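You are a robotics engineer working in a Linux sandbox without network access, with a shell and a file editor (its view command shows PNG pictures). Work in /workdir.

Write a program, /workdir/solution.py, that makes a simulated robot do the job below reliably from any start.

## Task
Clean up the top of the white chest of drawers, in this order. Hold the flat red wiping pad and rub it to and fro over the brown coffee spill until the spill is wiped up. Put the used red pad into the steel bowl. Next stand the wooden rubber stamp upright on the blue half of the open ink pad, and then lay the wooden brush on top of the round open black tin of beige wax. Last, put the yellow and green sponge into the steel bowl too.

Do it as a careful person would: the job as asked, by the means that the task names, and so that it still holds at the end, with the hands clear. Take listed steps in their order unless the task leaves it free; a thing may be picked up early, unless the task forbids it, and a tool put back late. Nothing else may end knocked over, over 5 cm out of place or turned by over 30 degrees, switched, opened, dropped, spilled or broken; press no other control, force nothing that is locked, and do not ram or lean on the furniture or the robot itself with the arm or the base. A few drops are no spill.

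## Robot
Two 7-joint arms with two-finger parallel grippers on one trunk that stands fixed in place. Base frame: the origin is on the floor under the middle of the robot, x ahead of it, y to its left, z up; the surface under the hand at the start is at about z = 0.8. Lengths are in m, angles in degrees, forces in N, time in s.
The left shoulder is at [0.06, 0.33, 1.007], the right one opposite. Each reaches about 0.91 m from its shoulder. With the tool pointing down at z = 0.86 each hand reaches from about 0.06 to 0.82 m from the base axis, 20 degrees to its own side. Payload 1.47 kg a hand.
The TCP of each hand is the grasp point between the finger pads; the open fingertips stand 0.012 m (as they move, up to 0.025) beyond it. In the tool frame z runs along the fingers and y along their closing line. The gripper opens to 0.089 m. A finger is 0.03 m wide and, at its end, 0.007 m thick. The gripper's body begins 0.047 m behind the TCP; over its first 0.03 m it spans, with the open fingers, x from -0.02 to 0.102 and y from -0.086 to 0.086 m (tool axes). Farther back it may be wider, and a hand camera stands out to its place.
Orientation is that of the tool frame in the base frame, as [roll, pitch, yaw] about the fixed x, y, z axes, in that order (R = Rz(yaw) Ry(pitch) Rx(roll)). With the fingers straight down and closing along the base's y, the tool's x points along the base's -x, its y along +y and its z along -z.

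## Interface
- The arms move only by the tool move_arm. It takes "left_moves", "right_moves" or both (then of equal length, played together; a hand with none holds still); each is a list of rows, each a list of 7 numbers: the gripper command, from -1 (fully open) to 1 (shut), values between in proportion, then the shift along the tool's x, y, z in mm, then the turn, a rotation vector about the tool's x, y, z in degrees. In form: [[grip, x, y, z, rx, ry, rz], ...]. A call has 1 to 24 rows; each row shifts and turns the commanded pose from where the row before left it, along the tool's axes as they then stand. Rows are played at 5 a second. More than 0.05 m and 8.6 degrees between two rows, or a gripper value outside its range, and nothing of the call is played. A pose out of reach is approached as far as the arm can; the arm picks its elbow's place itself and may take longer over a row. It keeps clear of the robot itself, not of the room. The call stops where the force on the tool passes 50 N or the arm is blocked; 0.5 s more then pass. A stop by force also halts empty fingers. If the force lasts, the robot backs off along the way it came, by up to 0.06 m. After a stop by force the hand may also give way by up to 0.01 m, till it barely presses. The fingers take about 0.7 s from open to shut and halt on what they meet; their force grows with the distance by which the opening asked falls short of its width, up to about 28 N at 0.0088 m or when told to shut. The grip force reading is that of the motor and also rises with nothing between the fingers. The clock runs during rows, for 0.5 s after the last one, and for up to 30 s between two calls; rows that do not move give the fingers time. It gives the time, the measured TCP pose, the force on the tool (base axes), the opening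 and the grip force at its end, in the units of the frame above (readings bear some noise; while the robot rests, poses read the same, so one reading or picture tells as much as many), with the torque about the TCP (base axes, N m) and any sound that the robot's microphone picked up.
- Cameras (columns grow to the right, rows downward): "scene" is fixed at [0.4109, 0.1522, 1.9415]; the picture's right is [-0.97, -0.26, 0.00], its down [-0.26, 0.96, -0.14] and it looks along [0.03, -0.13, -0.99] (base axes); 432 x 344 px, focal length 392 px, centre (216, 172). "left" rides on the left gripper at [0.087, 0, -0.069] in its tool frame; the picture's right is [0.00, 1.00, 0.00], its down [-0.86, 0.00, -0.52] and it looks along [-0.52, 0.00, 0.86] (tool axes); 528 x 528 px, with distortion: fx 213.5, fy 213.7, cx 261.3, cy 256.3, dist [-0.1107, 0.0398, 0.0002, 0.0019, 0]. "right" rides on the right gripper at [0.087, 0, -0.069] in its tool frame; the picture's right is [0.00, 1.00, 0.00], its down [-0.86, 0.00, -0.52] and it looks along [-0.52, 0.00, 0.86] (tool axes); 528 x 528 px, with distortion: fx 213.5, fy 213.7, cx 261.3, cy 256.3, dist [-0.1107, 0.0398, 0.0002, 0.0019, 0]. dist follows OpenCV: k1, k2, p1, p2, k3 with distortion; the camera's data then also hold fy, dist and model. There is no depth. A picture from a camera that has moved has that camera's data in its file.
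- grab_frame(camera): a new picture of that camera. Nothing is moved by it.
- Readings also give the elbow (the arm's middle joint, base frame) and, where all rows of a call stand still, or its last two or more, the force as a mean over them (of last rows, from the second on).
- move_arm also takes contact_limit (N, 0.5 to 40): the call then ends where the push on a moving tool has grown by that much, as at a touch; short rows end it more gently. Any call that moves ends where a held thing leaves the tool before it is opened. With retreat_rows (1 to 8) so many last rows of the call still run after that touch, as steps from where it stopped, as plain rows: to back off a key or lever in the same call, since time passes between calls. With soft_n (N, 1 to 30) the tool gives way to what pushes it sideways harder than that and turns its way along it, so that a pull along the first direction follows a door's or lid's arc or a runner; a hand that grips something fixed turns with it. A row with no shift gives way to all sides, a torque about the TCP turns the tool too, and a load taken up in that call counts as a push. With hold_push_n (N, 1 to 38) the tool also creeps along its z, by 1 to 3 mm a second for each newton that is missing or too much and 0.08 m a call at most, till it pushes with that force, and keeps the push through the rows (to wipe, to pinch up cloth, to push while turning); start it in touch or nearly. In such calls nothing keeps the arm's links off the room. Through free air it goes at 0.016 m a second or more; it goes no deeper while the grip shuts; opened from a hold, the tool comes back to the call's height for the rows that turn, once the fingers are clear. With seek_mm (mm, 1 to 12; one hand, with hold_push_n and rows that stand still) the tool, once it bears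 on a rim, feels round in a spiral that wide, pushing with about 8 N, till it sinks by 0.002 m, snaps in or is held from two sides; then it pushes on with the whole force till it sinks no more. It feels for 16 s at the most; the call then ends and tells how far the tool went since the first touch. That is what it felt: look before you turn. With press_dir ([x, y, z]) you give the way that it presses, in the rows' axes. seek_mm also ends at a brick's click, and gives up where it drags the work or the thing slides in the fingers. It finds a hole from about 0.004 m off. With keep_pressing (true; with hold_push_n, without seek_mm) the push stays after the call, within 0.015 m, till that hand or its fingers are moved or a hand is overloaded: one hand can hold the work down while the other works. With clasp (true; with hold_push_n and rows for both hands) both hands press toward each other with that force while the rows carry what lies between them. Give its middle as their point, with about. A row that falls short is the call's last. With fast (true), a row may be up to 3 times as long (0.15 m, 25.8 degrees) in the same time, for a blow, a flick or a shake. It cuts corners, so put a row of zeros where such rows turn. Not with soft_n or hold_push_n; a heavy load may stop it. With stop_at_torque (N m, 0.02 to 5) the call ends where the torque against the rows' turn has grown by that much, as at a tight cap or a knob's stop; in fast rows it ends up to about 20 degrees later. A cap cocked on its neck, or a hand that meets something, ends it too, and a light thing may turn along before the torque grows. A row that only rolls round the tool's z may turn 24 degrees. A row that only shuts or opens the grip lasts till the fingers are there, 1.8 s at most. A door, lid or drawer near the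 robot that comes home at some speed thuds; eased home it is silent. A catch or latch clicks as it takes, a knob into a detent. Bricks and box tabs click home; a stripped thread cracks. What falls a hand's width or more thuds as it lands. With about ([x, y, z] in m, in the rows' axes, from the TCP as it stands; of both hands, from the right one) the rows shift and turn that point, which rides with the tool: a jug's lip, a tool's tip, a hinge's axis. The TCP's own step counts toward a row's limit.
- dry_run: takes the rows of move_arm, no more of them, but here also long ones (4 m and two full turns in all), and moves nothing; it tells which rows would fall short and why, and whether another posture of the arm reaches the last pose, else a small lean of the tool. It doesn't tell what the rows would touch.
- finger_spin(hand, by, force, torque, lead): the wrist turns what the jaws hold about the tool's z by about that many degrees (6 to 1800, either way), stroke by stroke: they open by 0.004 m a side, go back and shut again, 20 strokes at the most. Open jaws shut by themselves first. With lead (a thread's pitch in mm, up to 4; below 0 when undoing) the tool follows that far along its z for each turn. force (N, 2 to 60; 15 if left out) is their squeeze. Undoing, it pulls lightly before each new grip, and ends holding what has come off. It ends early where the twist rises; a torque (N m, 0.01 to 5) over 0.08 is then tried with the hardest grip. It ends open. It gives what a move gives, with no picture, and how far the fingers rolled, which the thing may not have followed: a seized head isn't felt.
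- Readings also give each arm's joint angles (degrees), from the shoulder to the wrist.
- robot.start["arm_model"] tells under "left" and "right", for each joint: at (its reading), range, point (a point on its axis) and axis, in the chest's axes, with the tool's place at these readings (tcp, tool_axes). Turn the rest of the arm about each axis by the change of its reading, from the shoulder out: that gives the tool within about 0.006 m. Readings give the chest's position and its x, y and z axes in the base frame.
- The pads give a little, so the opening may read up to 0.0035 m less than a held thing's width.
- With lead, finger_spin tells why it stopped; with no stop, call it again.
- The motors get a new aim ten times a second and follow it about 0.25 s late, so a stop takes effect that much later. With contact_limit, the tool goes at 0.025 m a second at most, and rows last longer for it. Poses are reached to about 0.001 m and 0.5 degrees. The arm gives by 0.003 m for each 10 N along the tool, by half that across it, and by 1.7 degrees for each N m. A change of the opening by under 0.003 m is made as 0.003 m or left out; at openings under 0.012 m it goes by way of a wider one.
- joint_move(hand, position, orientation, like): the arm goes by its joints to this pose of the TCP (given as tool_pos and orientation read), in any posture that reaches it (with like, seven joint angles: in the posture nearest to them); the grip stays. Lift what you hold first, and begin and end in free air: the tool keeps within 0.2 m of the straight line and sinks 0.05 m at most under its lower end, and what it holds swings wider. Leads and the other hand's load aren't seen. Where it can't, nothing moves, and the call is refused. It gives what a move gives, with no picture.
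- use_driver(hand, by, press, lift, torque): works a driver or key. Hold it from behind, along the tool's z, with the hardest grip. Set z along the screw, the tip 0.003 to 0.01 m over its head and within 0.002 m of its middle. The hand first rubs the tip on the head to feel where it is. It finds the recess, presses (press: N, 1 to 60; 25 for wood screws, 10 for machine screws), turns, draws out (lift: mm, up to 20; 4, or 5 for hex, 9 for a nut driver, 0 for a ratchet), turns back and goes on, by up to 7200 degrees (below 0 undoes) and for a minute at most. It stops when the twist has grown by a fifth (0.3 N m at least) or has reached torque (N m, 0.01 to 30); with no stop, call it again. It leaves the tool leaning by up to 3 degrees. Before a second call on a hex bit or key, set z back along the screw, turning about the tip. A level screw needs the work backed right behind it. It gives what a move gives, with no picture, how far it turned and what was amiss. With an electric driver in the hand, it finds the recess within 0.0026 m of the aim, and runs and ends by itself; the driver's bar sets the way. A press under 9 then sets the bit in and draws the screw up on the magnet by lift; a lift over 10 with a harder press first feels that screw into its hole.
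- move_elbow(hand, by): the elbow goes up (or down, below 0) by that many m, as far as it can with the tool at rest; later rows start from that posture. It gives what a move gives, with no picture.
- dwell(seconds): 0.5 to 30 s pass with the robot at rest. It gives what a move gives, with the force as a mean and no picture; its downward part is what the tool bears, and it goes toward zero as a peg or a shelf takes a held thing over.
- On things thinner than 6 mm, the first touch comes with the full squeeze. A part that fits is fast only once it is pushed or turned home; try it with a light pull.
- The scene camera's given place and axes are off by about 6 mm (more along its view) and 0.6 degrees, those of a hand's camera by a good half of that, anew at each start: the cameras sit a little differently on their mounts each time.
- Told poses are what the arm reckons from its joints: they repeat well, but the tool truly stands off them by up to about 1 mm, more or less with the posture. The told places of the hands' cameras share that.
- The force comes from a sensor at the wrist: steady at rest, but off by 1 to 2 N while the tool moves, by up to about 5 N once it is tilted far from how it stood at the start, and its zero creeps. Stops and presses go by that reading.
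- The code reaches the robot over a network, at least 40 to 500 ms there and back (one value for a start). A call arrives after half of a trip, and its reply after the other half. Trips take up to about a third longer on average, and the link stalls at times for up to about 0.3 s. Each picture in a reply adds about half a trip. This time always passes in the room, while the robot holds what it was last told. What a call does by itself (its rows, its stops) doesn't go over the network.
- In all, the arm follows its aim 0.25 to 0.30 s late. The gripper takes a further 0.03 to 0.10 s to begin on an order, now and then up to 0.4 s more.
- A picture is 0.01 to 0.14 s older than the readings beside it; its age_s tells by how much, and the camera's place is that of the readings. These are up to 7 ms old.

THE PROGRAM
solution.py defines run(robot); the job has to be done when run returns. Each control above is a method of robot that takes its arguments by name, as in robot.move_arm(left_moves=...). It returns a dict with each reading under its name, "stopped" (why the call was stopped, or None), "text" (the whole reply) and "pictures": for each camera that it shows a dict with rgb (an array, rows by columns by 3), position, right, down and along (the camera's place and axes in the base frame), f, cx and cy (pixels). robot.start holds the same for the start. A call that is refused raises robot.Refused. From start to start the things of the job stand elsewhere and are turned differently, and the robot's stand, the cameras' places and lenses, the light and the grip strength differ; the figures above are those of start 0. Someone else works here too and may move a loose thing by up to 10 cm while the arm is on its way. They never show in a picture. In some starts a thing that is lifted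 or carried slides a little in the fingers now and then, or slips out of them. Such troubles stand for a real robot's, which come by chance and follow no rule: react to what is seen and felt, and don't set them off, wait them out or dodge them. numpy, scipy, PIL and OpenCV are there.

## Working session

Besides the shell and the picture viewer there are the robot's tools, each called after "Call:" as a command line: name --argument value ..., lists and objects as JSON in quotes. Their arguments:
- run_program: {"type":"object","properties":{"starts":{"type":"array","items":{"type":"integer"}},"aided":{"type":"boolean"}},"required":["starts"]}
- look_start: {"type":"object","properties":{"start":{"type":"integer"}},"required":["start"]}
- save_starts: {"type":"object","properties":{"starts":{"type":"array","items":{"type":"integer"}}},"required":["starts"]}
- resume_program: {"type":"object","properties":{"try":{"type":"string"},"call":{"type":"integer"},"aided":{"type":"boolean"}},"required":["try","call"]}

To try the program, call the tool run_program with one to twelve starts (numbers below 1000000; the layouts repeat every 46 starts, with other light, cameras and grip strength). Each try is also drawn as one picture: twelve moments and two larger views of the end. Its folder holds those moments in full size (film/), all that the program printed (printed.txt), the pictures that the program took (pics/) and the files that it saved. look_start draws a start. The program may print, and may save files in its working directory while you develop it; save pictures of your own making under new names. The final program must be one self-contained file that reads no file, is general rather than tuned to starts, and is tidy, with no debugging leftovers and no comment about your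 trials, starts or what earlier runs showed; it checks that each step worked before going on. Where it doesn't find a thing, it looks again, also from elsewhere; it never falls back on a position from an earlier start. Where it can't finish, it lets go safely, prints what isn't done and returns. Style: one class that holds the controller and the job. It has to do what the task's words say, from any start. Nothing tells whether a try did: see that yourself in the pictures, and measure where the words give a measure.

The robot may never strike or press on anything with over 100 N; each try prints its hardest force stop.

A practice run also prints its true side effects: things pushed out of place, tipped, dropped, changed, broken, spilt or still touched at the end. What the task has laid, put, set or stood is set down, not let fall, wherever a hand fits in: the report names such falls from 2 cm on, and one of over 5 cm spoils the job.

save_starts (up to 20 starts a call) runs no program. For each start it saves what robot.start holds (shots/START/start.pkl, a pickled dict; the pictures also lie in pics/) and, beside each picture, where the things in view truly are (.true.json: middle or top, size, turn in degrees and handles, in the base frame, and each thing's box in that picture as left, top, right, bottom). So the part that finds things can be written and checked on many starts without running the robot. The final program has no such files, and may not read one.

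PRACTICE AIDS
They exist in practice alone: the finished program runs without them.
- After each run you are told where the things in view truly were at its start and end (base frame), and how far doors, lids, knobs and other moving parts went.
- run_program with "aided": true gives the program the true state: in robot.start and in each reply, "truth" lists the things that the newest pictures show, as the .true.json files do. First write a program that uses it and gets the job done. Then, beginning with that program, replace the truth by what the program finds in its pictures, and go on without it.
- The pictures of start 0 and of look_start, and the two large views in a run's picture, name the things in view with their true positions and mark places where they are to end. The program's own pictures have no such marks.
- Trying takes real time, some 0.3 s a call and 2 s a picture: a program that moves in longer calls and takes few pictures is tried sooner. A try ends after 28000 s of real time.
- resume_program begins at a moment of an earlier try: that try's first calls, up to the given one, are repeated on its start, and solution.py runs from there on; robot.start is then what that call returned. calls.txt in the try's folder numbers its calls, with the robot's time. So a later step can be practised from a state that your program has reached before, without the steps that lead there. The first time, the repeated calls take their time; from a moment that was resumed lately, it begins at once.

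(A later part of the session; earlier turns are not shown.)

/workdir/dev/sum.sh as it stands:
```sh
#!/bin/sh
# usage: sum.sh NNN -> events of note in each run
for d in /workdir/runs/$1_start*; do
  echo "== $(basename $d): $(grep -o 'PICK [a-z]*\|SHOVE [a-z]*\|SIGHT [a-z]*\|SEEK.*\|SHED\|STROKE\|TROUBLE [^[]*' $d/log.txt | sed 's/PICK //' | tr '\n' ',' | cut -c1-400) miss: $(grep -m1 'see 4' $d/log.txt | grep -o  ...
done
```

Call:
run_program --starts '[30,32,34,35,36,37,38,39]' --aided true

```text
start 30: the program ran to its end; ended at 180 s after 99 calls; force stops 0; side effects: none; picture: runs/029_start30/film.png
truly, at the start (base frame, m): scouring pad middle [0.347, -0.182, 0.805], turned -164.0 degrees; steel bowl middle [0.599, -0.327, 0.848], turned -119.0 degrees; rubber stamp middle [0.293, -0.057, 0.839], turned 20.0 degrees; ink pad middle [0.624, 0.137, 0.807], turned 72.0 degrees; pale wax brush middle [0.498, -0.048, 0.818], turned 8.0 degrees; open tin of shoe wax middle [0.669, 0.003, 0.809], turned -74.0 degrees; sponge middle [0.323, 0.112, 0.816]; proofer spray trigger middle [0.33, -0.401, 0.98], turned to -0.0 degrees (shut 0.0, open 20.0); proofer spray middle [0.33, -0.432, 0.912], turned -90.0 degrees; cream cleaner middle [0.576, -0.186, 1.513], turned -91.0 degrees; kitchen roll middle [0.666, 0.003, 1.525], turned -103.0 degrees; job card middle [0.33, 0.25, 0.801], turned -85.0 degrees; ink pad lid middle [0.555, 0.159, 0.802], turned to 180.0 degrees (shut 0.0, open 180.0)
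truly, at the end (base frame, m): scouring pad middle [0.603, -0.342, 0.821]; steel bowl middle [0.601, -0.333, 0.848], turned -118.0 degrees; rubber stamp middle [0.624, 0.137, 0.853], turned 75.0 degrees; ink pad middle [0.624, 0.137, 0.807], turned 72.0 degrees; pale wax brush middle [0.67, 0.007, 0.836], turned 30.0 degrees; open tin of shoe wax middle [0.669, 0.003, 0.809], turned -74.0 degrees; sponge middle [0.599, -0.332, 0.837], turned 77.0 degrees; proofer spray trigger middle [0.33, -0.401, 0.98], turned to -0.0 degrees (shut 0.0, open 20.0); proofer spray middle [0.33, -0.432, 0.912], turned -90.0 degrees; measuring jug middle [0.535, 0.39, 0.872], turned 0.0 degrees; navy shoelace middle [0.373, 0.427, 0.802]; job card middle [0.33, 0.25, 0.801], turned -85.0 degrees; dial middle [0.61, 0.25, 0.848], turned to 0.0 degrees (shut 0.0, open 355.0); kitchen timer middle [0.61, 0.25, 0.817], turned -90.0 degrees; cream cleaner middle [0.576, -0.186, 1.513], turned -91.0 degrees; ink pad lid middle [0.555, 0.159, 0.802], turned to 180.0 degrees (shut 0.0, open 180.0)
truly, parts that move: proofer spray trigger turns from 0 (shut) to 20 (open) degrees: -0 at the start, -0 to -0 on the way, -0 at the end; ink pad lid turns from 0 (shut) to 180 (open) degrees: 180 at the start, 180 to 180 on the way, 180 at the end; dial turns from 0 (shut) to 355 (open) degrees: 0 at the start, 0 to 0 on the way, 0 at the end; top right supply chest drawer slides from 0 (shut) to 393 (open) mm: 0 at the start, 0 to 0 on the way, 0 at the end
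All done.

start 32: the program ran to its end; ended at 279 s after 142 calls; force stops 0; side effects: none; picture: runs/029_start32/film.png
truly, at the start (base frame, m): scouring pad middle [0.421, -0.174, 0.805], turned -101.0 degrees; steel bowl middle [0.669, -0.233, 0.848], turned -105.0 degrees; rubber stamp middle [0.443, 0.225, 0.839], turned -141.0 degrees; ink pad middle [0.609, 0.157, 0.807], turned 6.0 degrees; pale wax brush middle [0.622, -0.01, 0.818], turned -11.0 degrees; open tin of shoe wax middle [0.793, 0.115, 0.809], turned -127.0 degrees; sponge middle [0.604, 0.335, 0.816]; proofer spray trigger middle [0.43, -0.301, 0.98], turned to -0.0 degrees (shut 0.0, open 20.0); proofer spray middle [0.43, -0.332, 0.912], turned -90.0 degrees; job card middle [0.43, 0.35, 0.801], turned -85.0 degrees
truly, at the end (base frame, m): scouring pad middle [0.669, -0.238, 0.816]; steel bowl middle [0.668, -0.221, 0.848], turned -105.0 degrees; rubber stamp middle [0.608, 0.16, 0.853], turned -175.0 degrees; ink pad middle [0.609, 0.157, 0.807], turned 6.0 degrees; pale wax brush middle [0.784, 0.114, 0.836], turned 30.0 degrees; open tin of shoe wax middle [0.793, 0.115, 0.809], turned -127.0 degrees; sponge middle [0.676, -0.229, 0.829], turned 31.0 degrees; proofer spray trigger middle [0.43, -0.301, 0.98], turned to -0.0 degrees (shut 0.0, open 20.0); proofer spray middle [0.43, -0.332, 0.912], turned -90.0 degrees; job card middle [0.43, 0.35, 0.801], turned -85.0 degrees; measuring jug middle [0.635, 0.49, 0.872], turned 0.0 degrees; navy shoelace middle [0.473, 0.527, 0.802]; ink pad lid middle [0.601, 0.23, 0.802], turned to 180.0 degrees (shut 0.0, open 180.0); dial middle [0.71, 0.35, 0.848], turned to 0.0 degrees (shut 0.0, open 355.0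)
truly, parts that move: proofer spray trigger turns from 0 (shut) to 20 (open) degrees: -0 at the start, -0 to -0 on the way, -0 at the end; ink pad lid turns from 0 (shut) to 180 (open) degrees: 180 at the start, 180 to 180 on the way, 180 at the end; dial turns from 0 (shut) to 355 (open) degrees: 0 at the start, 0 to 0 on the way, 0 at the end; top left supply chest drawer slides from 0 (shut) to 393 (open) mm: 0 at the start, 0 to 0 on the way, 0 at the end
Trouble: the grip missed the pad
All done.

start 34: the program ran to its end; ended at 163 s after 100 calls; force stops 0; side effects: none; picture: runs/029_start34/film.png
truly, at the start (base frame, m): scouring pad middle [0.351, -0.225, 0.805], turned 140.0 degrees; steel bowl middle [0.632, -0.32, 0.848], turned -54.0 degrees; rubber stamp middle [0.323, 0.086, 0.839], turned 5.0 degrees; ink pad middle [0.6, 0.166, 0.807], turned 91.0 degrees; pale wax brush middle [0.72, -0.072, 0.818], turned -104.0 degrees; open tin of shoe wax middle [0.724, 0.058, 0.809], turned 126.0 degrees; sponge middle [0.462, 0.26, 0.816]; proofer spray trigger middle [0.38, -0.351, 0.98], turned to -0.0 degrees (shut 0.0, open 20.0); job card middle [0.38, 0.3, 0.801], turned -85.0 degrees; ink pad lid middle [0.527, 0.165, 0.802], turned to 180.0 degrees (shut 0.0, open 180.0); proofer spray middle [0.38, -0.382, 0.912], turned -90.0 degrees; dial middle [0.66, 0.3, 0.848], turned to 0.0 degrees (shut 0.0, open 355.0); cream cleaner middle [0.626, -0.136, 1.513], turned -91.0 degrees; measuring jug middle [0.585, 0.44, 0.872], turned 0.0 degrees
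truly, at the end (base frame, m): scouring pad middle [0.641, -0.325, 0.825]; steel bowl middle [0.632, -0.32, 0.848], turned -54.0 degrees; rubber stamp middle [0.599, 0.167, 0.853], turned 90.0 degrees; ink pad middle [0.6, 0.166, 0.807], turned 91.0 degrees; pale wax brush middle [0.719, 0.061, 0.836], turned -128.0 degrees; open tin of shoe wax middle [0.725, 0.057, 0.809], turned 126.0 degrees; sponge middle [0.623, -0.321, 0.838], turned 61.0 degrees; proofer spray trigger middle [0.38, -0.351, 0.98], turned to -0.0 degrees (shut 0.0, open 20.0); proofer spray middle [0.38, -0.382, 0.912], turned -90.0 degrees; measuring jug middle [0.585, 0.44, 0.872], turned 0.0 degrees; job card middle [0.38, 0.3, 0.801], turned -85.0 degrees; navy shoelace middle [0.423, 0.477, 0.802]; dial middle [0.66, 0.3, 0.848], turned to 0.0 degrees (shut 0.0, open 355.0); ink pad lid middle [0.527, 0.165, 0.802], turned to 180.0 degrees (shut 0.0, open 180.0); kitchen timer middle [0.66, 0.3, 0.817], turned -90.0 degrees
truly, parts that move: proofer spray trigger turns from 0 (shut) to 20 (open) degrees: -0 at the start, -0 to -0 on the way, -0 at the end; ink pad lid turns from 0 (shut) to 180 (open) degrees: 180 at the start, 180 to 180 on the way, 180 at the end; dial turns from 0 (shut) to 355 (open) degrees: 0 at the start, 0 to 0 on the way, 0 at the end; top right supply chest drawer slides from 0 (shut) to 393 (open) mm: 0 at the start, 0 to 0 on the way, 0 at the end; second right supply chest drawer slides from 0 (shut) to 393 (open) mm: 0 at the start, 0 to 0 on the way, 0 at the end; top left supply chest drawer slides from 0 (shut) to 393 (open) mm: 0 at the start, 0 to 0 on the way, 0 at the end; hot tap turns from 0 (shut) to 85 (open) degrees: 0 at the start, 0 to 0 on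 the way, 0 at the end; second left supply chest drawer slides from 0 (shut) to 393 (open) mm: 0 at the start, 0 to 0 on the way, 0 at the end
All done.

start 35: the program ran to its end; ended at 83 s after 42 calls; force stops 0; side effects: none; picture: runs/029_start35/film.png
truly, at the start (base frame, m): scouring pad middle [0.416, -0.141, 0.805], turned 21.0 degrees; steel bowl middle [0.722, -0.264, 0.848], turned -146.0 degrees; rubber stamp middle [0.624, 0.027, 0.839], turned 180.0 degrees; ink pad middle [0.596, 0.188, 0.807], turned -101.0 degrees; pale wax brush middle [0.65, -0.04, 0.818], turned -90.0 degrees; open tin of shoe wax middle [0.756, 0.14, 0.809], turned 66.0 degrees; sponge middle [0.404, 0.129, 0.816]; proofer spray trigger middle [0.43, -0.351, 0.98], turned to -0.0 degrees (shut 0.0, open 20.0); job card middle [0.43, 0.3, 0.801], turned -85.0 degrees; proofer spray middle [0.43, -0.382, 0.912], turned -90.0 degrees; ink pad lid middle [0.667, 0.174, 0.802], turned to 180.0 degrees (shut 0.0, open 180.0)
truly, at the end (base frame, m): scouring pad middle [0.734, -0.268, 0.846]; steel bowl middle [0.725, -0.265, 0.848], turned -146.0 degrees; rubber stamp middle [0.624, 0.027, 0.839], turned 180.0 degrees; ink pad middle [0.596, 0.188, 0.807], turned -101.0 degrees; pale wax brush middle [0.65, -0.04, 0.818], turned -90.0 degrees; open tin of shoe wax middle [0.756, 0.14, 0.809], turned 66.0 degrees; sponge middle [0.404, 0.129, 0.816], turned 51.0 degrees; plug middle [0.782, -0.54, 0.873], turned -90.0 degrees; proofer spray middle [0.43, -0.382, 0.912], turned -90.0 degrees; job card middle [0.43, 0.3, 0.801], turned -85.0 degrees; top right supply chest drawer middle [0.521, -0.187, 0.68], slid to 0.0 (shut 0.0, open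 0.393); measuring jug middle [0.635, 0.44, 0.872], turned 0.0 degrees; navy shoelace middle [0.473, 0.477, 0.802]; dial middle [0.71, 0.3, 0.848], turned to 0.0 degrees (shut 0.0, open 355.0)
truly, parts that move: proofer spray trigger turns from 0 (shut) to 20 (open) degrees: -0 at the start, -0 to -0 on the way, -0 at the end; ink pad lid turns from 0 (shut) to 180 (open) degrees: 180 at the start, 180 to 180 on the way, 180 at the end; dial turns from 0 (shut) to 355 (open) degrees: 0 at the start, 0 to 0 on the way, 0 at the end; top right supply chest drawer slides from 0 (shut) to 393 (open) mm: 0 at the start, 0 to 0 on the way, 0 at the end
Trouble: the right hand fell short
Trouble: no clear way for the right hand
Trouble: no clear way for the right hand
Trouble: no clear way for the right hand
Trouble: no clear way for the right hand
Trouble: no clear way for the right hand
Trouble: no clear way for the right hand
Trouble: no clear way for the right hand
Trouble: no clear way for the right hand
Trouble: no clear way for the right hand
Trouble: no clear way for the right hand
Trouble: no clear way for the right hand
Trouble: no clear way for the right hand
Trouble: no clear way for the right hand
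Trouble: no clear way for the right hand
Trouble: no clear way for the right hand
Trouble: no clear way for the right hand
Trouble: no clear way for the right hand
Trouble: no clear way for the right hand
Trouble: no clear way for the right hand
Trouble: no clear way for the right hand
Trouble: no clear way for the right hand
Trouble: no clear way for the right hand
Trouble: no clear way for the right hand
Trouble: no clear way for the right hand
Trouble: no clear way for the right hand
Trouble: no clear way for the right hand
Trouble: no clear way for the right hand
Trouble: no clear way for the right hand
Trouble: no clear way for the right hand
Trouble: no clear way for the right hand
Trouble: no clear way for the right hand
Trouble: no clear way for the right hand
Not done: the pad isn't at the bowl; the stamp isn't at the ink pad; the brush isn't at the tin; the sponge isn't at the bowl

start 36: the program ran to its end; ended at 196 s after 102 calls; force stops 0; side effects: none; picture: runs/029_start36/film.png
truly, at the start (base frame, m): scouring pad middle [0.381, -0.184, 0.805], turned -13.0 degrees; steel bowl middle [0.674, -0.291, 0.848], turned -93.0 degrees; rubber stamp middle [0.355, -0.038, 0.839], turned -37.0 degrees; ink pad middle [0.587, 0.134, 0.807], turned 34.0 degrees; pale wax brush middle [0.587, -0.023, 0.818], turned 55.0 degrees; open tin of shoe wax middle [0.744, -0.036, 0.809], turned 41.0 degrees; sponge middle [0.379, 0.126, 0.816]; proofer spray trigger middle [0.38, -0.351, 0.98], turned to -0.0 degrees (shut 0.0, open 20.0); proofer spray middle [0.38, -0.382, 0.912], turned -90.0 degrees; ink pad lid middle [0.546, 0.195, 0.802], turned to 180.0 degrees (shut 0.0, open 180.0); job card middle [0.38, 0.3, 0.801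], turned -85.0 degrees
truly, at the end (base frame, m): scouring pad middle [0.676, -0.306, 0.822]; steel bowl middle [0.674, -0.293, 0.848], turned -93.0 degrees; rubber stamp middle [0.581, 0.131, 0.853], turned 32.0 degrees; ink pad middle [0.587, 0.134, 0.807], turned 34.0 degrees; pale wax brush middle [0.733, -0.035, 0.836], turned 30.0 degrees; open tin of shoe wax middle [0.744, -0.036, 0.809], turned 41.0 degrees; sponge middle [0.683, -0.294, 0.837], turned 49.0 degrees; proofer spray middle [0.38, -0.382, 0.912], turned -90.0 degrees; measuring jug middle [0.585, 0.44, 0.872], turned 0.0 degrees; job card middle [0.38, 0.3, 0.801], turned -85.0 degrees; navy shoelace middle [0.423, 0.477, 0.802]; dial middle [0.66, 0.3, 0.848], turned to 0.0 degrees (shut 0.0, open 355.0); ink pad lid middle [0.546, 0.195, 0.802], turned to 180.0 degrees (shut 0.0, open 180.0); kitchen timer middle [0.66, 0.3, 0.817], turned -90.0 degrees
truly, parts that move: proofer spray trigger turns from 0 (shut) to 20 (open) degrees: -0 at the start, -0 to -0 on the way, -0 at the end; ink pad lid turns from 0 (shut) to 180 (open) degrees: 180 at the start, 180 to 180 on the way, 180 at the end; dial turns from 0 (shut) to 355 (open) degrees: 0 at the start, 0 to 0 on the way, 0 at the end; top right supply chest drawer slides from 0 (shut) to 393 (open) mm: 0 at the start, 0 to 0 on the way, 0 at the end; second right supply chest drawer slides from 0 (shut) to 393 (open) mm: 0 at the start, 0 to 0 on the way, 0 at the end; top left supply chest drawer slides from 0 (shut) to 393 (open) mm: 0 at the start, 0 to 0 on the way, 0 at the end; hot tap turns from 0 (shut) to 85 (open) degrees: 0 at the start, 0 to 0 on the way, 0 at the end; second left supply chest drawer slides from 0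 (shut) to 393 (open) mm: 0 at the start, 0 to 0 on the way, 0 at the end
All done.

start 37: the program ran to its end; ended at 188 s after 101 calls; force stops 0; side effects: none; picture: runs/029_start37/film.png
truly, at the start (base frame, m): scouring pad middle [0.375, -0.219, 0.805], turned 115.0 degrees; steel bowl middle [0.637, -0.289, 0.848], turned -42.0 degrees; rubber stamp middle [0.33, 0.204, 0.839], turned 118.0 degrees; ink pad middle [0.637, 0.147, 0.807], turned -91.0 degrees; pale wax brush middle [0.622, -0.025, 0.818], turned 159.0 degrees; open tin of shoe wax middle [0.737, -0.008, 0.809], turned 110.0 degrees; sponge middle [0.474, 0.207, 0.816]; proofer spray trigger middle [0.38, -0.351, 0.98], turned to -0.0 degrees (shut 0.0, open 20.0); job card middle [0.38, 0.3, 0.801], turned -85.0 degrees; proofer spray middle [0.38, -0.382, 0.912], turned -90.0 degrees; dial middle [0.66, 0.3, 0.848], turned to 0.0 degrees (shut 0.0, open 355.0); cream cleaner middle [0.626, -0.136, 1.513], turned -91.0 degrees; measuring jug middle [0.585, 0.44, 0.872], turned 0.0 degrees; kitchen timer middle [0.66, 0.3, 0.817], turned -90.0 degrees
truly, at the end (base frame, m): scouring pad middle [0.631, -0.283, 0.823]; steel bowl middle [0.637, -0.289, 0.848], turned -42.0 degrees; rubber stamp middle [0.637, 0.149, 0.853], turned 88.0 degrees; ink pad middle [0.637, 0.147, 0.807], turned -91.0 degrees; pale wax brush middle [0.726, -0.009, 0.836], turned 150.0 degrees; open tin of shoe wax middle [0.737, -0.008, 0.809], turned 110.0 degrees; sponge middle [0.641, -0.292, 0.837], turned -102.0 degrees; proofer spray trigger middle [0.38, -0.351, 0.98], turned to -0.0 degrees (shut 0.0, open 20.0); proofer spray middle [0.38, -0.382, 0.912], turned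 -90.0 degrees; measuring jug middle [0.585, 0.44, 0.872], turned 0.0 degrees; job card middle [0.38, 0.3, 0.801], turned -85.0 degrees; navy shoelace middle [0.423, 0.477, 0.802]; dial middle [0.66, 0.3, 0.848], turned to 0.0 degrees (shut 0.0, open 355.0); washing-up liquid middle [0.629, -0.45, 1.522], turned -90.0 degrees; kitchen timer middle [0.66, 0.3, 0.817], turned -90.0 degrees
truly, parts that move: proofer spray trigger turns from 0 (shut) to 20 (open) degrees: -0 at the start, -0 to -0 on the way, -0 at the end; dial turns from 0 (shut) to 355 (open) degrees: 0 at the start, 0 to 0 on the way, 0 at the end; top right supply chest drawer slides from 0 (shut) to 393 (open) mm: 0 at the start, 0 to 0 on the way, 0 at the end; second right supply chest drawer slides from 0 (shut) to 393 (open) mm: 0 at the start, 0 to 0 on the way, 0 at the end; ink pad lid turns from 0 (shut) to 180 (open) degrees: 180 at the start, 180 to 180 on the way, 180 at the end; top left supply chest drawer slides from 0 (shut) to 393 (open) mm: 0 at the start, 0 to 0 on the way, 0 at the end; hot tap turns from 0 (shut) to 85 (open) degrees: 0 at the start, 0 to 0 on the way, 0 at the end; second left supply chest drawer slides from 0 (shut) to 393 (open) mm: 0 at the start, 0 to 0 on the way, 0 at the end
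All done.

start 38: the program ran to its end; ended at 174 s after 99 calls; force stops 0; side effects: none; picture: runs/029_start38/film.png
truly, at the start (base frame, m): scouring pad middle [0.408, -0.258, 0.804], turned 144.0 degrees; steel bowl middle [0.727, -0.362, 0.848], turned 110.0 degrees; rubber stamp middle [0.455, 0.112, 0.839], turned -9.0 degrees; ink pad middle [0.571, 0.123, 0.807], turned -126.0 degrees; pale wax brush middle [0.674, -0.169, 0.818], turned 86.0 degrees; open tin of shoe wax middle [0.684, -0.076, 0.809], turned 143.0 degrees; sponge middle [0.516, 0.259, 0.816]; proofer spray trigger middle [0.43, -0.401, 0.98], turned to -0.0 degrees (shut 0.0, open 20.0); proofer spray middle [0.43, -0.432, 0.912], turned -90.0 degrees; job card middle [0.43, 0.25, 0.801], turned -85.0 degrees; ink pad lid middle [0.63, 0.08, 0.802], turned to 180.0 degrees (shut 0.0, open 180.0); navy shoelace middle [0.472, 0.427, 0.802]; measuring jug middle [0.635, 0.39, 0.872], turned 0.0 degrees
truly, at the end (base frame, m): scouring pad middle [0.733, -0.371, 0.822]; steel bowl middle [0.727, -0.362, 0.848], turned 110.0 degrees; rubber stamp middle [0.561, 0.117, 0.853], turned 56.0 degrees; ink pad middle [0.571, 0.123, 0.807], turned -127.0 degrees; pale wax brush middle [0.68, -0.069, 0.836], turned 90.0 degrees; open tin of shoe wax middle [0.684, -0.076, 0.809], turned 143.0 degrees; sponge middle [0.731, -0.358, 0.837], turned 65.0 degrees; proofer spray middle [0.43, -0.432, 0.912], turned -90.0 degrees; job card middle [0.43, 0.25, 0.801], turned -85.0 degrees; measuring jug middle [0.635, 0.39, 0.872], turned 0.0 degrees; navy shoelace middle [0.472, 0.427, 0.802]; dial middle [0.71, 0.25, 0.848], turned to 0.0 degrees (shut 0.0,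 open 355.0)
truly, parts that move: proofer spray trigger turns from 0 (shut) to 20 (open) degrees: -0 at the start, -0 to -0 on the way, -0 at the end; ink pad lid turns from 0 (shut) to 180 (open) degrees: 180 at the start, 180 to 180 on the way, 180 at the end; dial turns from 0 (shut) to 355 (open) degrees: 0 at the start, 0 to 0 on the way, 0 at the end; hot tap turns from 0 (shut) to 85 (open) degrees: 0 at the start, 0 to 0 on the way, 0 at the end
All done.

start 39: the program ran to its end; ended at 207 s after 118 calls; force stops 0; side effects: none; picture: runs/029_start39/film.png
truly, at the start (base frame, m): scouring pad middle [0.37, -0.236, 0.805], turned 2.0 degrees; steel bowl middle [0.618, -0.329, 0.848], turned -51.0 degrees; rubber stamp middle [0.628, 0.233, 0.839], turned -177.0 degrees; ink pad middle [0.7, 0.06, 0.807], turned 78.0 degrees; pale wax brush middle [0.538, -0.087, 0.818], turned -92.0 degrees; open tin of shoe wax middle [0.726, -0.092, 0.809], turned 81.0 degrees; sponge middle [0.484, 0.206, 0.816]; proofer spray trigger middle [0.38, -0.351, 0.98], turned to -0.0 degrees (shut 0.0, open 20.0); job card middle [0.38, 0.3, 0.801], turned -85.0 degrees; proofer spray middle [0.38, -0.382, 0.912], turned -90.0 degrees; ink pad lid middle [0.629, 0.074, 0.802], turned to 180.0 degrees (shut 0.0, open 180.0); dial middle [0.66, 0.3, 0.848], turned to 0.0 degrees (shut 0.0, open 355.0); measuring jug middle [0.585, 0.44, 0.872], turned 0.0 degrees; kitchen timer middle [0.66, 0.3, 0.817], turned -90.0 degrees
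truly, at the end (base frame, m): scouring pad middle [0.621, -0.335, 0.822]; steel bowl middle [0.621, -0.331, 0.848], turned -50.0 degrees; rubber stamp middle [0.7, 0.065, 0.853], turned 78.0 degrees; ink pad middle [0.7, 0.06, 0.807], turned 78.0 degrees; pale wax brush middle [0.732, -0.089, 0.836], turned -30.0 degrees; open tin of shoe wax middle [0.726, -0.092, 0.809], turned 81.0 degrees; sponge middle [0.623, -0.333, 0.839], turned 175.0 degrees; proofer spray trigger middle [0.38, -0.351, 0.98], turned to -0.0 degrees (shut 0.0, open 20.0); proofer spray middle [0.38, -0.382, 0.912], turned -90.0 degrees; measuring jug middle [0.585, 0.44, 0.872], turned 0.0 degrees; job card middle [0.38, 0.3, 0.801], turned -85.0 degrees; navy shoelace middle [0.423, 0.477, 0.802]; dial middle [0.66, 0.3, 0.848], turned to 0.0 degrees (shut 0.0, open 355.0); kitchen timer middle [0.66, 0.3, 0.817], turned -90.0 degrees
truly, parts that move: proofer spray trigger turns from 0 (shut) to 20 (open) degrees: -0 at the start, -0 to -0 on the way, -0 at the end; ink pad lid turns from 0 (shut) to 180 (open) degrees: 180 at the start, 180 to 180 on the way, 180 at the end; dial turns from 0 (shut) to 355 (open) degrees: 0 at the start, 0 to 0 on the way, 0 at the end; top right supply chest drawer slides from 0 (shut) to 393 (open) mm: 0 at the start, 0 to 0 on the way, 0 at the end; second right supply chest drawer slides from 0 (shut) to 393 (open) mm: 0 at the start, 0 to 0 on the way, 0 at the end; top left supply chest drawer slides from 0 (shut) to 393 (open) mm: 0 at the start, 0 to 0 on the way, 0 at the end; hot tap turns from 0 (shut) to 85 (open) degrees: 0 at the start, 0 to 0 on the way, 0 at the end; second left supply chest drawer slides from 0 (shut) to 393 (open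) mm: 0 at the start, 0 to 0 on the way, 0 at the end
Trouble: the stamp slipped out of the fingers
All done.
```

```bash
cd /workdir; dev/sum.sh 029 | cut -c1-250; cut -c1-230 runs/029_start35/log.txt | head -60; tail -12 runs/029_start35/calls.txt | cut -c1-300
```

```text
== 029_start30: pad,STROKE,SHED,stamp,brush,sponge, miss:  padz  0.847
== 029_start32: pad,TROUBLE the grip missed the pad ,pad,STROKE,SHED,stamp,brush,sponge,sponge, miss:  padz  0.834
== 029_start34: pad,STROKE,SHED,stamp,brush,sponge, miss:  padz  0.845
== 029_start35: pad,STROKE,SHED,TROUBLE the right hand fell short ,TROUBLE no clear way for the right hand ,TROUBLE no clear way for the right hand ,TROUBLE no clear way for the right hand ,TROUBLE no clear way for the right hand ,TROUBLE no clear wa
== 029_start36: pad,STROKE,SHED,stamp,brush,sponge, miss:  padz  0.846
== 029_start37: pad,STROKE,SHED,stamp,brush,sponge, miss:  padz  0.847
== 029_start38: pad,STROKE,SHED,stamp,brush,sponge, miss:  padz  0.847
== 029_start39: pad,STROKE,SHED,stamp,TROUBLE the stamp slipped out of the fingers ,stamp,brush,sponge, miss:  padz  0.847
[1 3s]    . joint_move left 
[2 7s]    . joint_move right 
[4 7s]   see 4 bow q0.39 e7 | bot q0.56 e15! | tim q0.78 e6 | car q0.87 e2 | pad q0.89 e1 a-1 | sta q0.83 e2 a-2 | bru q0.94 e1 a0 | spo q0.91 e3 | ink q0.86 e1 a1 | tin q0.79 e4 | jug q0.80 e13! cpu1.4
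[4 7s] top 0.341 -0.451 spill (np.int64(3248), array([0.51 , 0.001]))
[4 7s] SURVEY
[6 7s]   see 2 pad = e1 a-1 | sta = e2 a-2 | bru = e1 a0 | spo = e3 | ink = e1 a1 | tin = e4 cpu0.2
[6 7s]   done: [] pad z 0.805
[6 7s] PICK pad right [  0.458  -0.127   0.825 110.      0.      3.5  ] -> [ 0.734 -0.263  0.859 -0.    12.     0.   ]
[9 17s]   see 2 bow = e6 | pad q0.96 e2 a-1 | sta = e2 a-2 | bru = e1 a0 | spo = e3 | ink = e1 a1 | tin = e4 cpu0.3
[11 23s]    . right 13 {'contact_limit': 3} [ 0.457 -0.127  0.819] F [-0.2  0.   1.8] gap 0.0779 1.4  the row's line, as far along as the tool got
[12 24s]    . right 2 {'hold_push_n': 4} [ 0.457 -0.127  0.819] F [-0.7  0.   4.1] gap 0.0783 1.3 
[13 27s]    . right 3 {'hold_push_n': 4} [ 0.457 -0.128  0.829] F [-2.3 -0.5  4.4] gap 0.008 15.1 
[14 29s] STROKE [  0.528   0.075   0.83  165.      0.     -0.   ] [ 0.504 -0.017] covers 812 of 812
[17 38s]    . right 2 {'hold_push_n': 6} [0.528 0.075 0.836] F [0.4 0.7 1.2] gap 0.0076 13.9 
[18 41s]    . right 11 {'hold_push_n': 6} [0.529 0.072 0.829] F [-0.2 -2.5  4.9] gap 0.0076 14.8 
[19 44s]    . right 11 {'hold_push_n': 6} [0.528 0.075 0.83 ] F [-0.2 -2.5  5.3] gap 0.0076 14.0 
[20 47s]    . right 11 {'hold_push_n': 6} [0.528 0.075 0.829] F [-0.7 -2.9  6.1] gap 0.008 14.2 
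[23 49s]   see 2 bow = e6 | sta = e2 a-2 | bru = e1 a0 | spo q0.95 e1 | ink q1.00 e1 a0 | tin = e4 cpu0.3
[26 54s]   residue 0 known 1.0
[29 60s]   see 2 bow q0.48 e8 | sta = e2 a-2 | bru = e1 a0 | spo = e1 | ink = e1 a0 | tin = e4 cpu0.3
[30 63s] LOWER pad [ 0.717 -0.271  0.858 75.     0.    -0.   ]
[31 68s]    . right 24 {'contact_limit': 4} [ 0.718 -0.271  0.858] F [1.4 0.3 1.7] gap 0.0076 13.3 
[31 68s] SHED
[32 69s]    . right 2 {'contact_limit': 3} [ 0.723 -0.272  0.859] F [0.8 0.1 0.8] gap 0.0152 1.7 
[33 70s]    . right 2 {'contact_limit': 3} [ 0.729 -0.274  0.859] F [0.2 0.2 0. ] gap 0.0296 0.6 
[34 72s]    . right 2 {'contact_limit': 3} [ 0.737 -0.276  0.861] F [0.4 0.4 0.1] gap 0.0448 0.3 
[35 73s]    . right 2 {'contact_limit': 3} [ 0.742 -0.277  0.862] F [0.3 0.3 0. ] gap 0.06 0.5 
[36 74s]    . right 2 {'contact_limit': 3} [ 0.749 -0.279  0.863] F [0.1 0.2 0. ] gap 0.0741 0.0 
[37 75s]    . right 2 {'contact_limit': 3} [ 0.751 -0.28   0.862] F [ 0.2  0.1 -0.1] gap 0.0889 0.1  the row's line, as far along as the tool got
[39 79s]    . right 1 {} [ 0.755 -0.281  0.923] F [ 0.1  0.2 -0.3] gap 0.0 21.1 
[40 81s]    . right 1 {} [ 0.755 -0.281  0.923] F [ 0.1  0.  -0.4] gap 0.0889 0.1 
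[42 83s] TROUBLE the right hand fell short ['advance', 'use_pad', 'put', 'let_go', 'move']
[42 83s] SURVEY
[42 83s] TROUBLE no clear way for the right hand ['advance', 'survey', 'survey', 'park', 'travel']
[42 83s] SURVEY
[42 83s] TROUBLE no clear way for the right hand ['advance', 'survey', 'survey', 'park', 'travel']
[42 83s] SURVEY
[42 83s] TROUBLE no clear way for the right hand ['advance', 'survey', 'survey', 'park', 'travel']
[42 83s] SURVEY
[42 83s] TROUBLE no clear way for the right hand ['advance', 'survey', 'survey', 'park', 'travel']
[42 83s] SURVEY
[42 83s] TROUBLE no clear way for the right hand ['advance', 'survey', 'survey', 'park', 'travel']
[42 83s] SURVEY
[42 83s] TROUBLE no clear way for the right hand ['advance', 'survey', 'survey', 'park', 'travel']
[42 83s] SURVEY
[42 83s] TROUBLE no clear way for the right hand ['advance', 'survey', 'survey', 'park', 'travel']
[42 83s] SURVEY
[42 83s] TROUBLE no clear way for the right hand ['advance', 'survey', 'survey', 'park', 'travel']
[42 83s] SURVEY
[42 83s] TROUBLE no clear way for the right hand ['advance', 'survey', 'survey', 'park', 'travel']
[42 83s] SURVEY
[42 83s] TROUBLE no clear way for the right hand ['advance', 'survey', 'survey', 'park', 'travel']
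[42 83s] SURVEY
[42 83s] TROUBLE no clear way for the right hand ['advance', 'survey', 'survey', 'park', 'travel']
[42 83s] SURVEY
[42 83s] TROUBLE no clear way for the right hand ['advance', 'survey', 'survey', 'park', 'travel']
[42 83s] SURVEY
[42 83s] TROUBLE no clear way for the right hand ['advance', 'survey', 'survey', 'park', 'travel']
[42 83s] SURVEY
[42 83s] TROUBLE no clear way for the right hand ['advance', 'survey', 'survey', 'park', 'travel']
31 68.2 s move_arm
32 69.4 s move_arm
33 70.5 s move_arm
34 71.7 s move_arm
35 72.8 s move_arm
36 74.0 s move_arm
37 75.3 s move_arm
38 77.5 s move_arm
39 79.0 s move_arm
40 80.6 s move_arm
41 82.3 s move_arm
42 83.3 s move_arm
```

View /workdir/runs/029_start35/film.png

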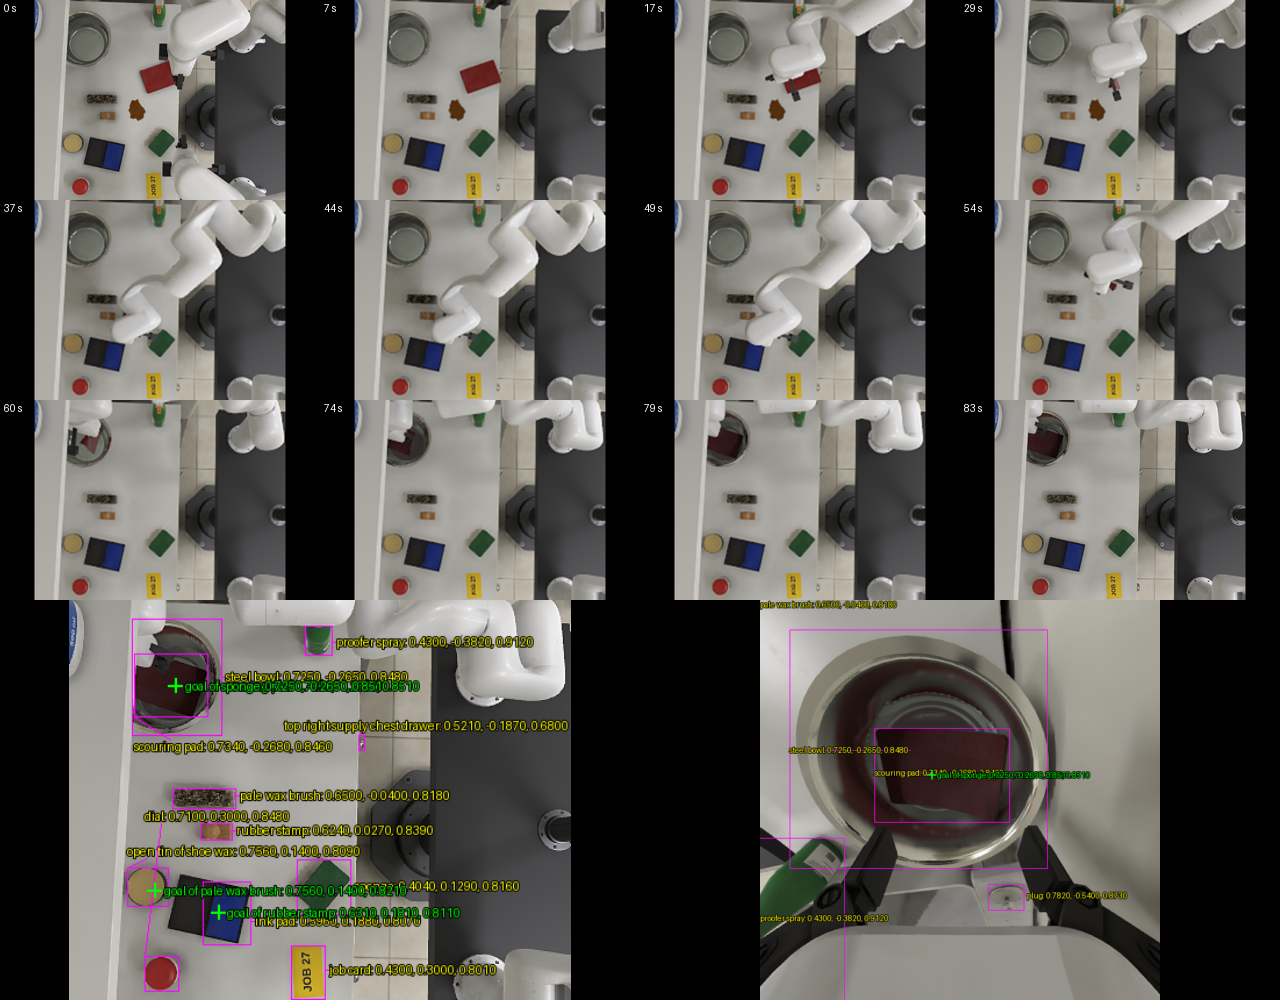

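```bash
cd /workdir; cat dev/rep.py; cat dev/fake.py; cat dev/mc.py
```

```text
import sys,time,pickle,copy,os,glob
os.environ['OMP_NUM_THREADS']='1'; os.environ['OPENBLAS_NUM_THREADS']='1'
sys.path.insert(0,'/workdir/dev')
SRC=''.join(open('/workdir/src/'+f).read() for f in ('a_geom.py','b_vision.py','c_see.py','d_move.py','e_plan.py','f_job.py'))
exec(compile(SRC,'/workdir/dev/_all.py','exec')); open('/workdir/dev/_all.py','w').write(SRC)
cv2.setNumThreads(1)
from common import load,save,tile,label
np.set_printoptions(precision=3,suppress=True,linewidth=200)
NAMES={'bowl':'steel bowl','pad':'scouring pad','ink pad':'ink pad','tin':'open tin of shoe wax','sponge':'sponge','stamp':'rubber stamp','brush':'pale wax brush','bottle':'proofer spray','jug':'measuring jug','timer':'dial','card':'job card'}
def relink(t):
    t=copy.copy(t)
    if t.name in RESTS:
        same=[r for r in RESTS[t.name] if np.allclose(r.tip,t.rest.tip) and r.colour==t.rest.colour]
        t.rest=same[0] if same else RESTS[t.name][0]
    return t
class Run:
    def __init__(s,run):
        s.dir=glob.glob('/workdir/runs/'+run+'*')[0] if not os.path.isdir('/workdir/runs/'+run) else '/workdir/runs/'+run
        s.shots=pickle.load(open(s.dir+'/shots.pkl','rb')); s.start=int(s.dir.split('start')[-1])
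        s.c=Cleaner(Record(start=load(s.start%46)[0]))
        s.index={}; s.files=[f for f in sorted(glob.glob(s.dir+'/pics/*.png'),key=lambda f:int(os.path.basename(f).split('_')[0])) if '/000_' not in f]
        for k,sh in enumerate(s.shots): s.index[sh[0] if sh[0] else -k-1]=k
    def picture(s,n):
        sh=s.shots[s.index[n]]; p=dict(sh[1])
        f=s.files[[int(l.split()[0]) for l in open(s.dir+'/calls.txt') if 'grab_frame' in l].index(n)] if n>0 else s.dir+'/pics/000_%s.png'%('left','right')[-n-1]
        p['rgb']=np.ascontiguousarray(cv2.imread(f)[:,:,::-1]); return p
    def at(s,*ns):
        c=s.c; V=[]
        for n in ns:
            sh=s.shots[s.index[n]]; c.now=sh[2]; c.held=dict(sh[3]); c.things={k:relink(v) for k,v in sh[4].items()}
            c.front,c.right=sh[6] if sh[6][0] else s.shots[-1][6]
            if sh[6][0]: c.top=c.inset(GRID)>0
            V.append(c.view_of(s.picture(n))); s.truth=sh[5]
        return V
def show(v): return ((v.rgb*170).clip(0,255)*np.where(v.seen,1,0.5)[...,None]+np.where(v.seen,0,1)[...,None]*[60,0,60]).astype(np.uint8)
def crop(v,thing,r=0.09,mask=None,parts=None,z=4):
    im=show(v); c=cast(v,thing.at+[0,0,0.02]).astype(int); k=int(r/CELL)
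    w=(slice(max(c[0]-k,0),c[0]+k),slice(max(c[1]-k,0),c[1]+k))
    im=cv2.resize(im[w],None,fx=z,fy=z,interpolation=cv2.INTER_CUBIC)
    for m,col in ((mask,(0,255,0)),(outline(v,placed(thing,parts or thing.rest.parts)),(255,0,255))):
        if m is not None:
            cs,_=cv2.findContours(cv2.resize(m[w].astype(np.uint8),None,fx=z,fy=z,interpolation=cv2.INTER_NEAREST),cv2.RETR_LIST,cv2.CHAIN_APPROX_NONE); cv2.drawContours(im,cs,-1,col,1)
    return im[::-1,::-1]
def truly(T,n):
    t=T[NAMES[n]]; yaw=t.get('yaw',0)
    if 'corners' in t:
        k=np.array(t['corners']); e=max([k[1]-k[0],k[2]-k[1]],key=lambda v:norm(v[:2])); yaw=float(bearing(e))
    if n=='brush': yaw-=90
    fl=t['foot_top_z'][0]-TOP if 'foot_top_z' in t else 0
    return posed(n,RESTS[n][0] if n in RESTS else resting(None,SHAPES[n]),*t['centre'][:2],yaw,fl)
import sys,time,pickle,copy,os
os.environ['OMP_NUM_THREADS']='1'; os.environ['OPENBLAS_NUM_THREADS']='1'
sys.path.insert(0,'/workdir/dev')
SRC=''.join(open('/workdir/src/'+f).read() for f in ('a_geom.py','b_vision.py','c_see.py','d_move.py','e_plan.py','f_job.py'))
open('/tmp/sol_%d.py'%os.getpid(),'w').write(SRC)
exec(compile(SRC,'/tmp/sol_%d.py'%os.getpid(),'exec'))
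cv2.setNumThreads(1)
from common import load,save,tile,label
np.set_printoptions(precision=3,suppress=True,linewidth=200)
NAMES={'bowl':'steel bowl','pad':'scouring pad','ink pad':'ink pad','tin':'open tin of shoe wax','sponge':'sponge','stamp':'rubber stamp','brush':'pale wax brush','bottle':'proofer spray','jug':'measuring jug','timer':'kitchen timer'}
def offset(T):
    return np.array(T['job card']['centre'][:2])-[0.43,0.35] if 'job card' in T else np.array(T['proofer spray']['centre'][:2])-[0.43,-0.332]
def true_things(T):
    out={}; T=dict(T); o=offset(T)
    T['measuring jug']={'centre':list(o+[0.635,0.49])}; T['kitchen timer']={'centre':list(o+[0.71,0.35])}
    for n,tn in NAMES.items():
        t=T.get(tn) or (T.get('dial') if n=='timer' else None)
        if not t: continue
        yaw=t.get('yaw',0)
        if 'corners' in t:
            k=np.array(t['corners']); e=max([k[1]-k[0],k[2]-k[1]],key=lambda v:norm(v[:2])); yaw=float(bearing(e))
        if n=='brush': yaw-=90
        rest=RESTS[n][0] if n in RESTS else resting(None,SHAPES[n])
        if n=='bottle' and t.get('tilt',0)>45:
            out[n]=posed(n,RESTS[n][1],*(np.array(t['centre'][:2])-0.11*heading(yaw+93)[:2]),yaw+93,0.0); continue
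        out[n]=posed(n,rest,*t['centre'][:2],yaw,0.0); out[n].shown=1
    return out
class Robot:
    class Refused(Exception): pass
    def __init__(s,d):
        s.start=d; s.now={k:v for k,v in d.items() if k!='pictures'}; s.arms={h:arm_model(d,h) for h in SIDES}; s.t=0; s.calls=0; s.heldgap={h:0 for h in SIDES}; s.log=[]
    def set(s,h,q):
        tcp,ax,_,_=forward(s.arms[h],q[None]); s.now[h+'_joint angles']=np.degrees(q); s.now[h+'_tool_pos']=tcp[0]; s.now[h+'_orientation']=Rotation.from_matrix(ax[0]).as_euler('xyz',degrees=True)
    def move_arm(s,left_moves=None,right_moves=None,**kw):
        h='left' if left_moves else 'right'; rows=np.array(left_moves or right_moves)
        assert len(rows)<=24 and norm(rows[:,1:4]).max()<=50 and norm(rows[:,4:]).max()<=8.6 and np.abs(rows[:,0]).max()<=1,rows
        p=np.array(s.now[h+'_tool_pos']); R=Rotation.from_euler('xyz',s.now[h+'_orientation'],degrees=True).as_matrix(); q=np.radians(s.now[h+'_joint angles'])
        for r in rows:
            p=p+R@r[1:4]/1000; R=R@Rotation.from_rotvec(r[4:],degrees=True).as_matrix()
            q=inverse(s.arms[h],q[None],np.r_[p,angles_of(R)][None],4)[0][0]
        s.set(h,q); s.now[h+'_finger_gap']=max(OPEN*(1-rows[-1,0])/2,s.heldgap[h]); s.now[h+'_grasp_force']=20; s.now['stopped']=None
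        s.t+=0.2*len(rows)+0.8; s.calls+=1
        return dict(s.now)
    def joint_move(s,hand,position,orientation,like):
        s.set(hand,np.radians(like)); s.t+=3; s.calls+=1; return dict(s.now)
class Fake(Cleaner):
    def __init__(s,d,T,verbose=False):
        super().__init__(Robot(d)); s.world=true_things(T); s.T=T; s.notes=[]; s.verbose=verbose
    def note(s,t):
        s.notes.append(t)
        if s.verbose: print(t)
    def look(s,*c): return []
    def update(s,views,names=LOOSE):
        shown={n for n in names if n in s.world}
        for n in shown: s.things[n]=copy.copy(s.world[n])
        return shown
    def begin(s):
        views=[s.view_of(s.now['pictures'][h]) for h in SIDES]
        for h in SIDES: s.swing(h,mirrored(PARK,h))
        off=offset(s.T); s.front,s.right=0.34+off[0],-0.40+off[1]
        s.top=s.inset(GRID)>0; s.update([],names=LOOSE+OTHERS+("jug",))
        cells=norm((GRID-off-[0.51,0.05])/[0.037,0.037])<1; s.truespill=cells
        Cleaner.note_spill(s,views)
        if s.spill is None: s.spill=s.dirty=cells; s.note('NOSPILL')
    def note_spill(s,v): pass
    def residue(s,h): return np.zeros_like(s.spill),np.zeros_like(s.spill)
    def shed(s,h,p): pass
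    def holds(s,h,n):
        s.robot.heldgap[h]=s.now[h+'_finger_gap']={'pad':0.007,'stamp':0.031,'brush':0.036,'sponge':0.042}[n]; return True
    def feel(s,h,goal,force=2.5,near=0.01):
        touch=bool(s.held[h]) or s.gap(h)<0.002 or force==3
        s.play(h,s.rows(h,[lifted(goal,0.007) if touch else goal],0.005)); return touch
    def pick(s,name,goal,plan):
        s.note(f'{name} {plan.hand[0]} g{plan.grasp[3:].round()} r{plan.release[3:].round()}'.replace('. ',' ').replace('.]',']').replace('  ',' '))
        h=super().pick(name,goal,plan)
        if h: del s.world[name]
        return h
    def let_go(s,h):
        l=s.held[h]; p=s.pose(h); R=frames(p[3:]); at=p[:3]+R@l.at; s.robot.heldgap[h]=0
        if norm((at-s.world['bowl'].at)[:2])<0.06: s.in_bowl.add(l.name)
        else:
            rest=max(RESTS[l.name],key=lambda r:r.tip[2]@(R@l.axes)[2]-r.doubt)
            t=posed(l.name,rest,*at[:2],float(bearing((R@l.axes@rest.tip.T)[:,0])),s.floor_under(l.name,at[:2])); t.shown=1; s.world[l.name]=t
        super().let_go(h)
    def shove(s,name,shifts):
        sh=super().shove(name,shifts); s.world[name].at=s.world[name].at+sh; s.note(f'SHOVE {name} {sh[:2]}'); return sh
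    def stroke(s,h,d):
        r=super().stroke(h,d); s.note(f'stroke {r[0][3]:.0f} {norm(r[0][:3]-r[1][:3]):.2f} {r[2].sum()/d.sum():.2f}'); return r
    def recover(s):
        import traceback
        s.note('TROUBLE '+str(sys.exc_info()[1])); 
        if s.verbose: traceback.print_exc()
        super().recover()
if __name__=='__main__':
    import io,contextlib
    starts=[int(a) for a in sys.argv[1:] if a!='v']
    for st in starts:
        d,T=load(st); c=Fake(d,T,'v' in sys.argv); t=time.time(); o=io.StringIO()
        if 'v' in sys.argv: c.work()
        else:
            with contextlib.redirect_stdout(o): c.work()
        print(st,f'cpu {time.time()-t:.0f} sim {c.robot.t:.0f} calls {c.robot.calls}',' | '.join(c.notes)[:700],o.getvalue().splitlines()[-1:],flush=True)
import sys
A=sys.argv[1:]; sys.argv=sys.argv[:1]
exec(open('/workdir/dev/fake.py').read().split("if __name__")[0])
import io,contextlib
# usage: mc.py MODE first last [v]; MODE: stamp | brush | sponge (dropped on the way) | move (one thing moved by up to 10 cm)
def body(t): return np.concatenate([packed(p,0.004) for p in SHAPES[t.name]])[:,:3]@t.axes.T+t.at
def free(c,t):
    b=body(t)
    if c.inset(b.mean(0))<0.03 or b[:,0].max()>c.front+0.505: return False
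    for n,o in c.world.items():
        if n in (t.name,'card'): continue
        for p in placed(o):
            box=prism(p)
            if n=='bowl': box.radius=0.085
            if box.bottom<b[:,2].max() and beside(box,b).min()<0.005: return False
    return True
def setup(mode,seed):
    rng=np.random.default_rng(seed); d,T=load(seed%46); c=Fake(d,T,'v' in A); W=c.world
    off=offset(T); c.front,c.right=0.34+off[0],-0.40+off[1]; order=list(TARGETS)
    if mode=='move':
        while True:
            n=rng.choice(LOOSE); t=W[n]; new=posed(n,t.rest,*(t.at[:2]+rng.uniform(0.04,0.1)*heading(rng.uniform(0,360))[:2]),t.yaw+rng.uniform(-20,20),0.0)
            if free(c,new) and c.inset(body(new)).min()>-0.005 and (n not in('bowl','tin','pad') or norm(new.at[:2]-off-[0.51,0.05])>0.15): break
        W[n]=new; c.note(f'{n}@{new.at[:2].round(2)}'); return c
    for n in order[:order.index(mode)]:
        if n=='pad': del W[n]; c.in_bowl.add(n)
        else:
            g=W[TARGETS[n]]; W[n]=posed(n,RESTS[n][0],*g.at[:2],g.yaw if n=='stamp' else 90+rng.uniform(-60,60),0.014 if n=='stamp' else 0.018)
    a,b=W[mode].at[:2],W[TARGETS[mode]].at[:2]
    while True:
        rest=RESTS[mode][rng.choice([1,1,1,1,3,0]) if mode=='stamp' else 0]
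        new=posed(mode,rest,*(a+(b-a)*rng.uniform()+rng.normal(0,0.05,2)),rng.uniform(-180,180),0.0)
        if free(c,new): break
    W[mode]=new; c.note(f'rest{[r is rest for r in RESTS[mode]].index(True)}@{new.at[:2].round(2)} up{bearing(new.axes[:,2]) if mode=="stamp" else new.yaw:.0f}')
    for n in order[order.index(mode)+1:]: c.tries[n]=TRIES
    return c
if __name__=='__main__':
    mode=A[0]; seeds=range(int(A[1]),int(A[2])) if A[2].isdigit() and int(A[2])>int(A[1]) else [int(A[1])]
    good=0; kinds=Counter()
    for seed in seeds:
        c=setup(mode,seed); o=io.StringIO(); t0=time.time()
        with contextlib.redirect_stdout(sys.stdout if 'v' in A else o): c.work()
        ok=c.wiped() and all(c.done(n) for n in TARGETS) if mode=='move' else c.done(mode); good+=ok
        steps=len([n for n in c.notes[1:] if not n.startswith('stroke')]); kinds[steps if ok else 'fail']+=1
        if not ok or 'all' in A or any('TROUBLE' in n for n in c.notes):
            notes=[n for i,n in enumerate(c.notes) if n not in c.notes[:i] and not (mode=='move' and n.startswith('stroke'))]
            print(seed,'ok' if ok else 'FAIL',f'{time.time()-t0:.0f}s',' | '.join(notes)[-260:] if mode!='move' else notes[0]+' '+' | '.join(notes[1:])[-200:],flush=True)
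    print(mode,good,'of',len(seeds),dict(kinds))
```

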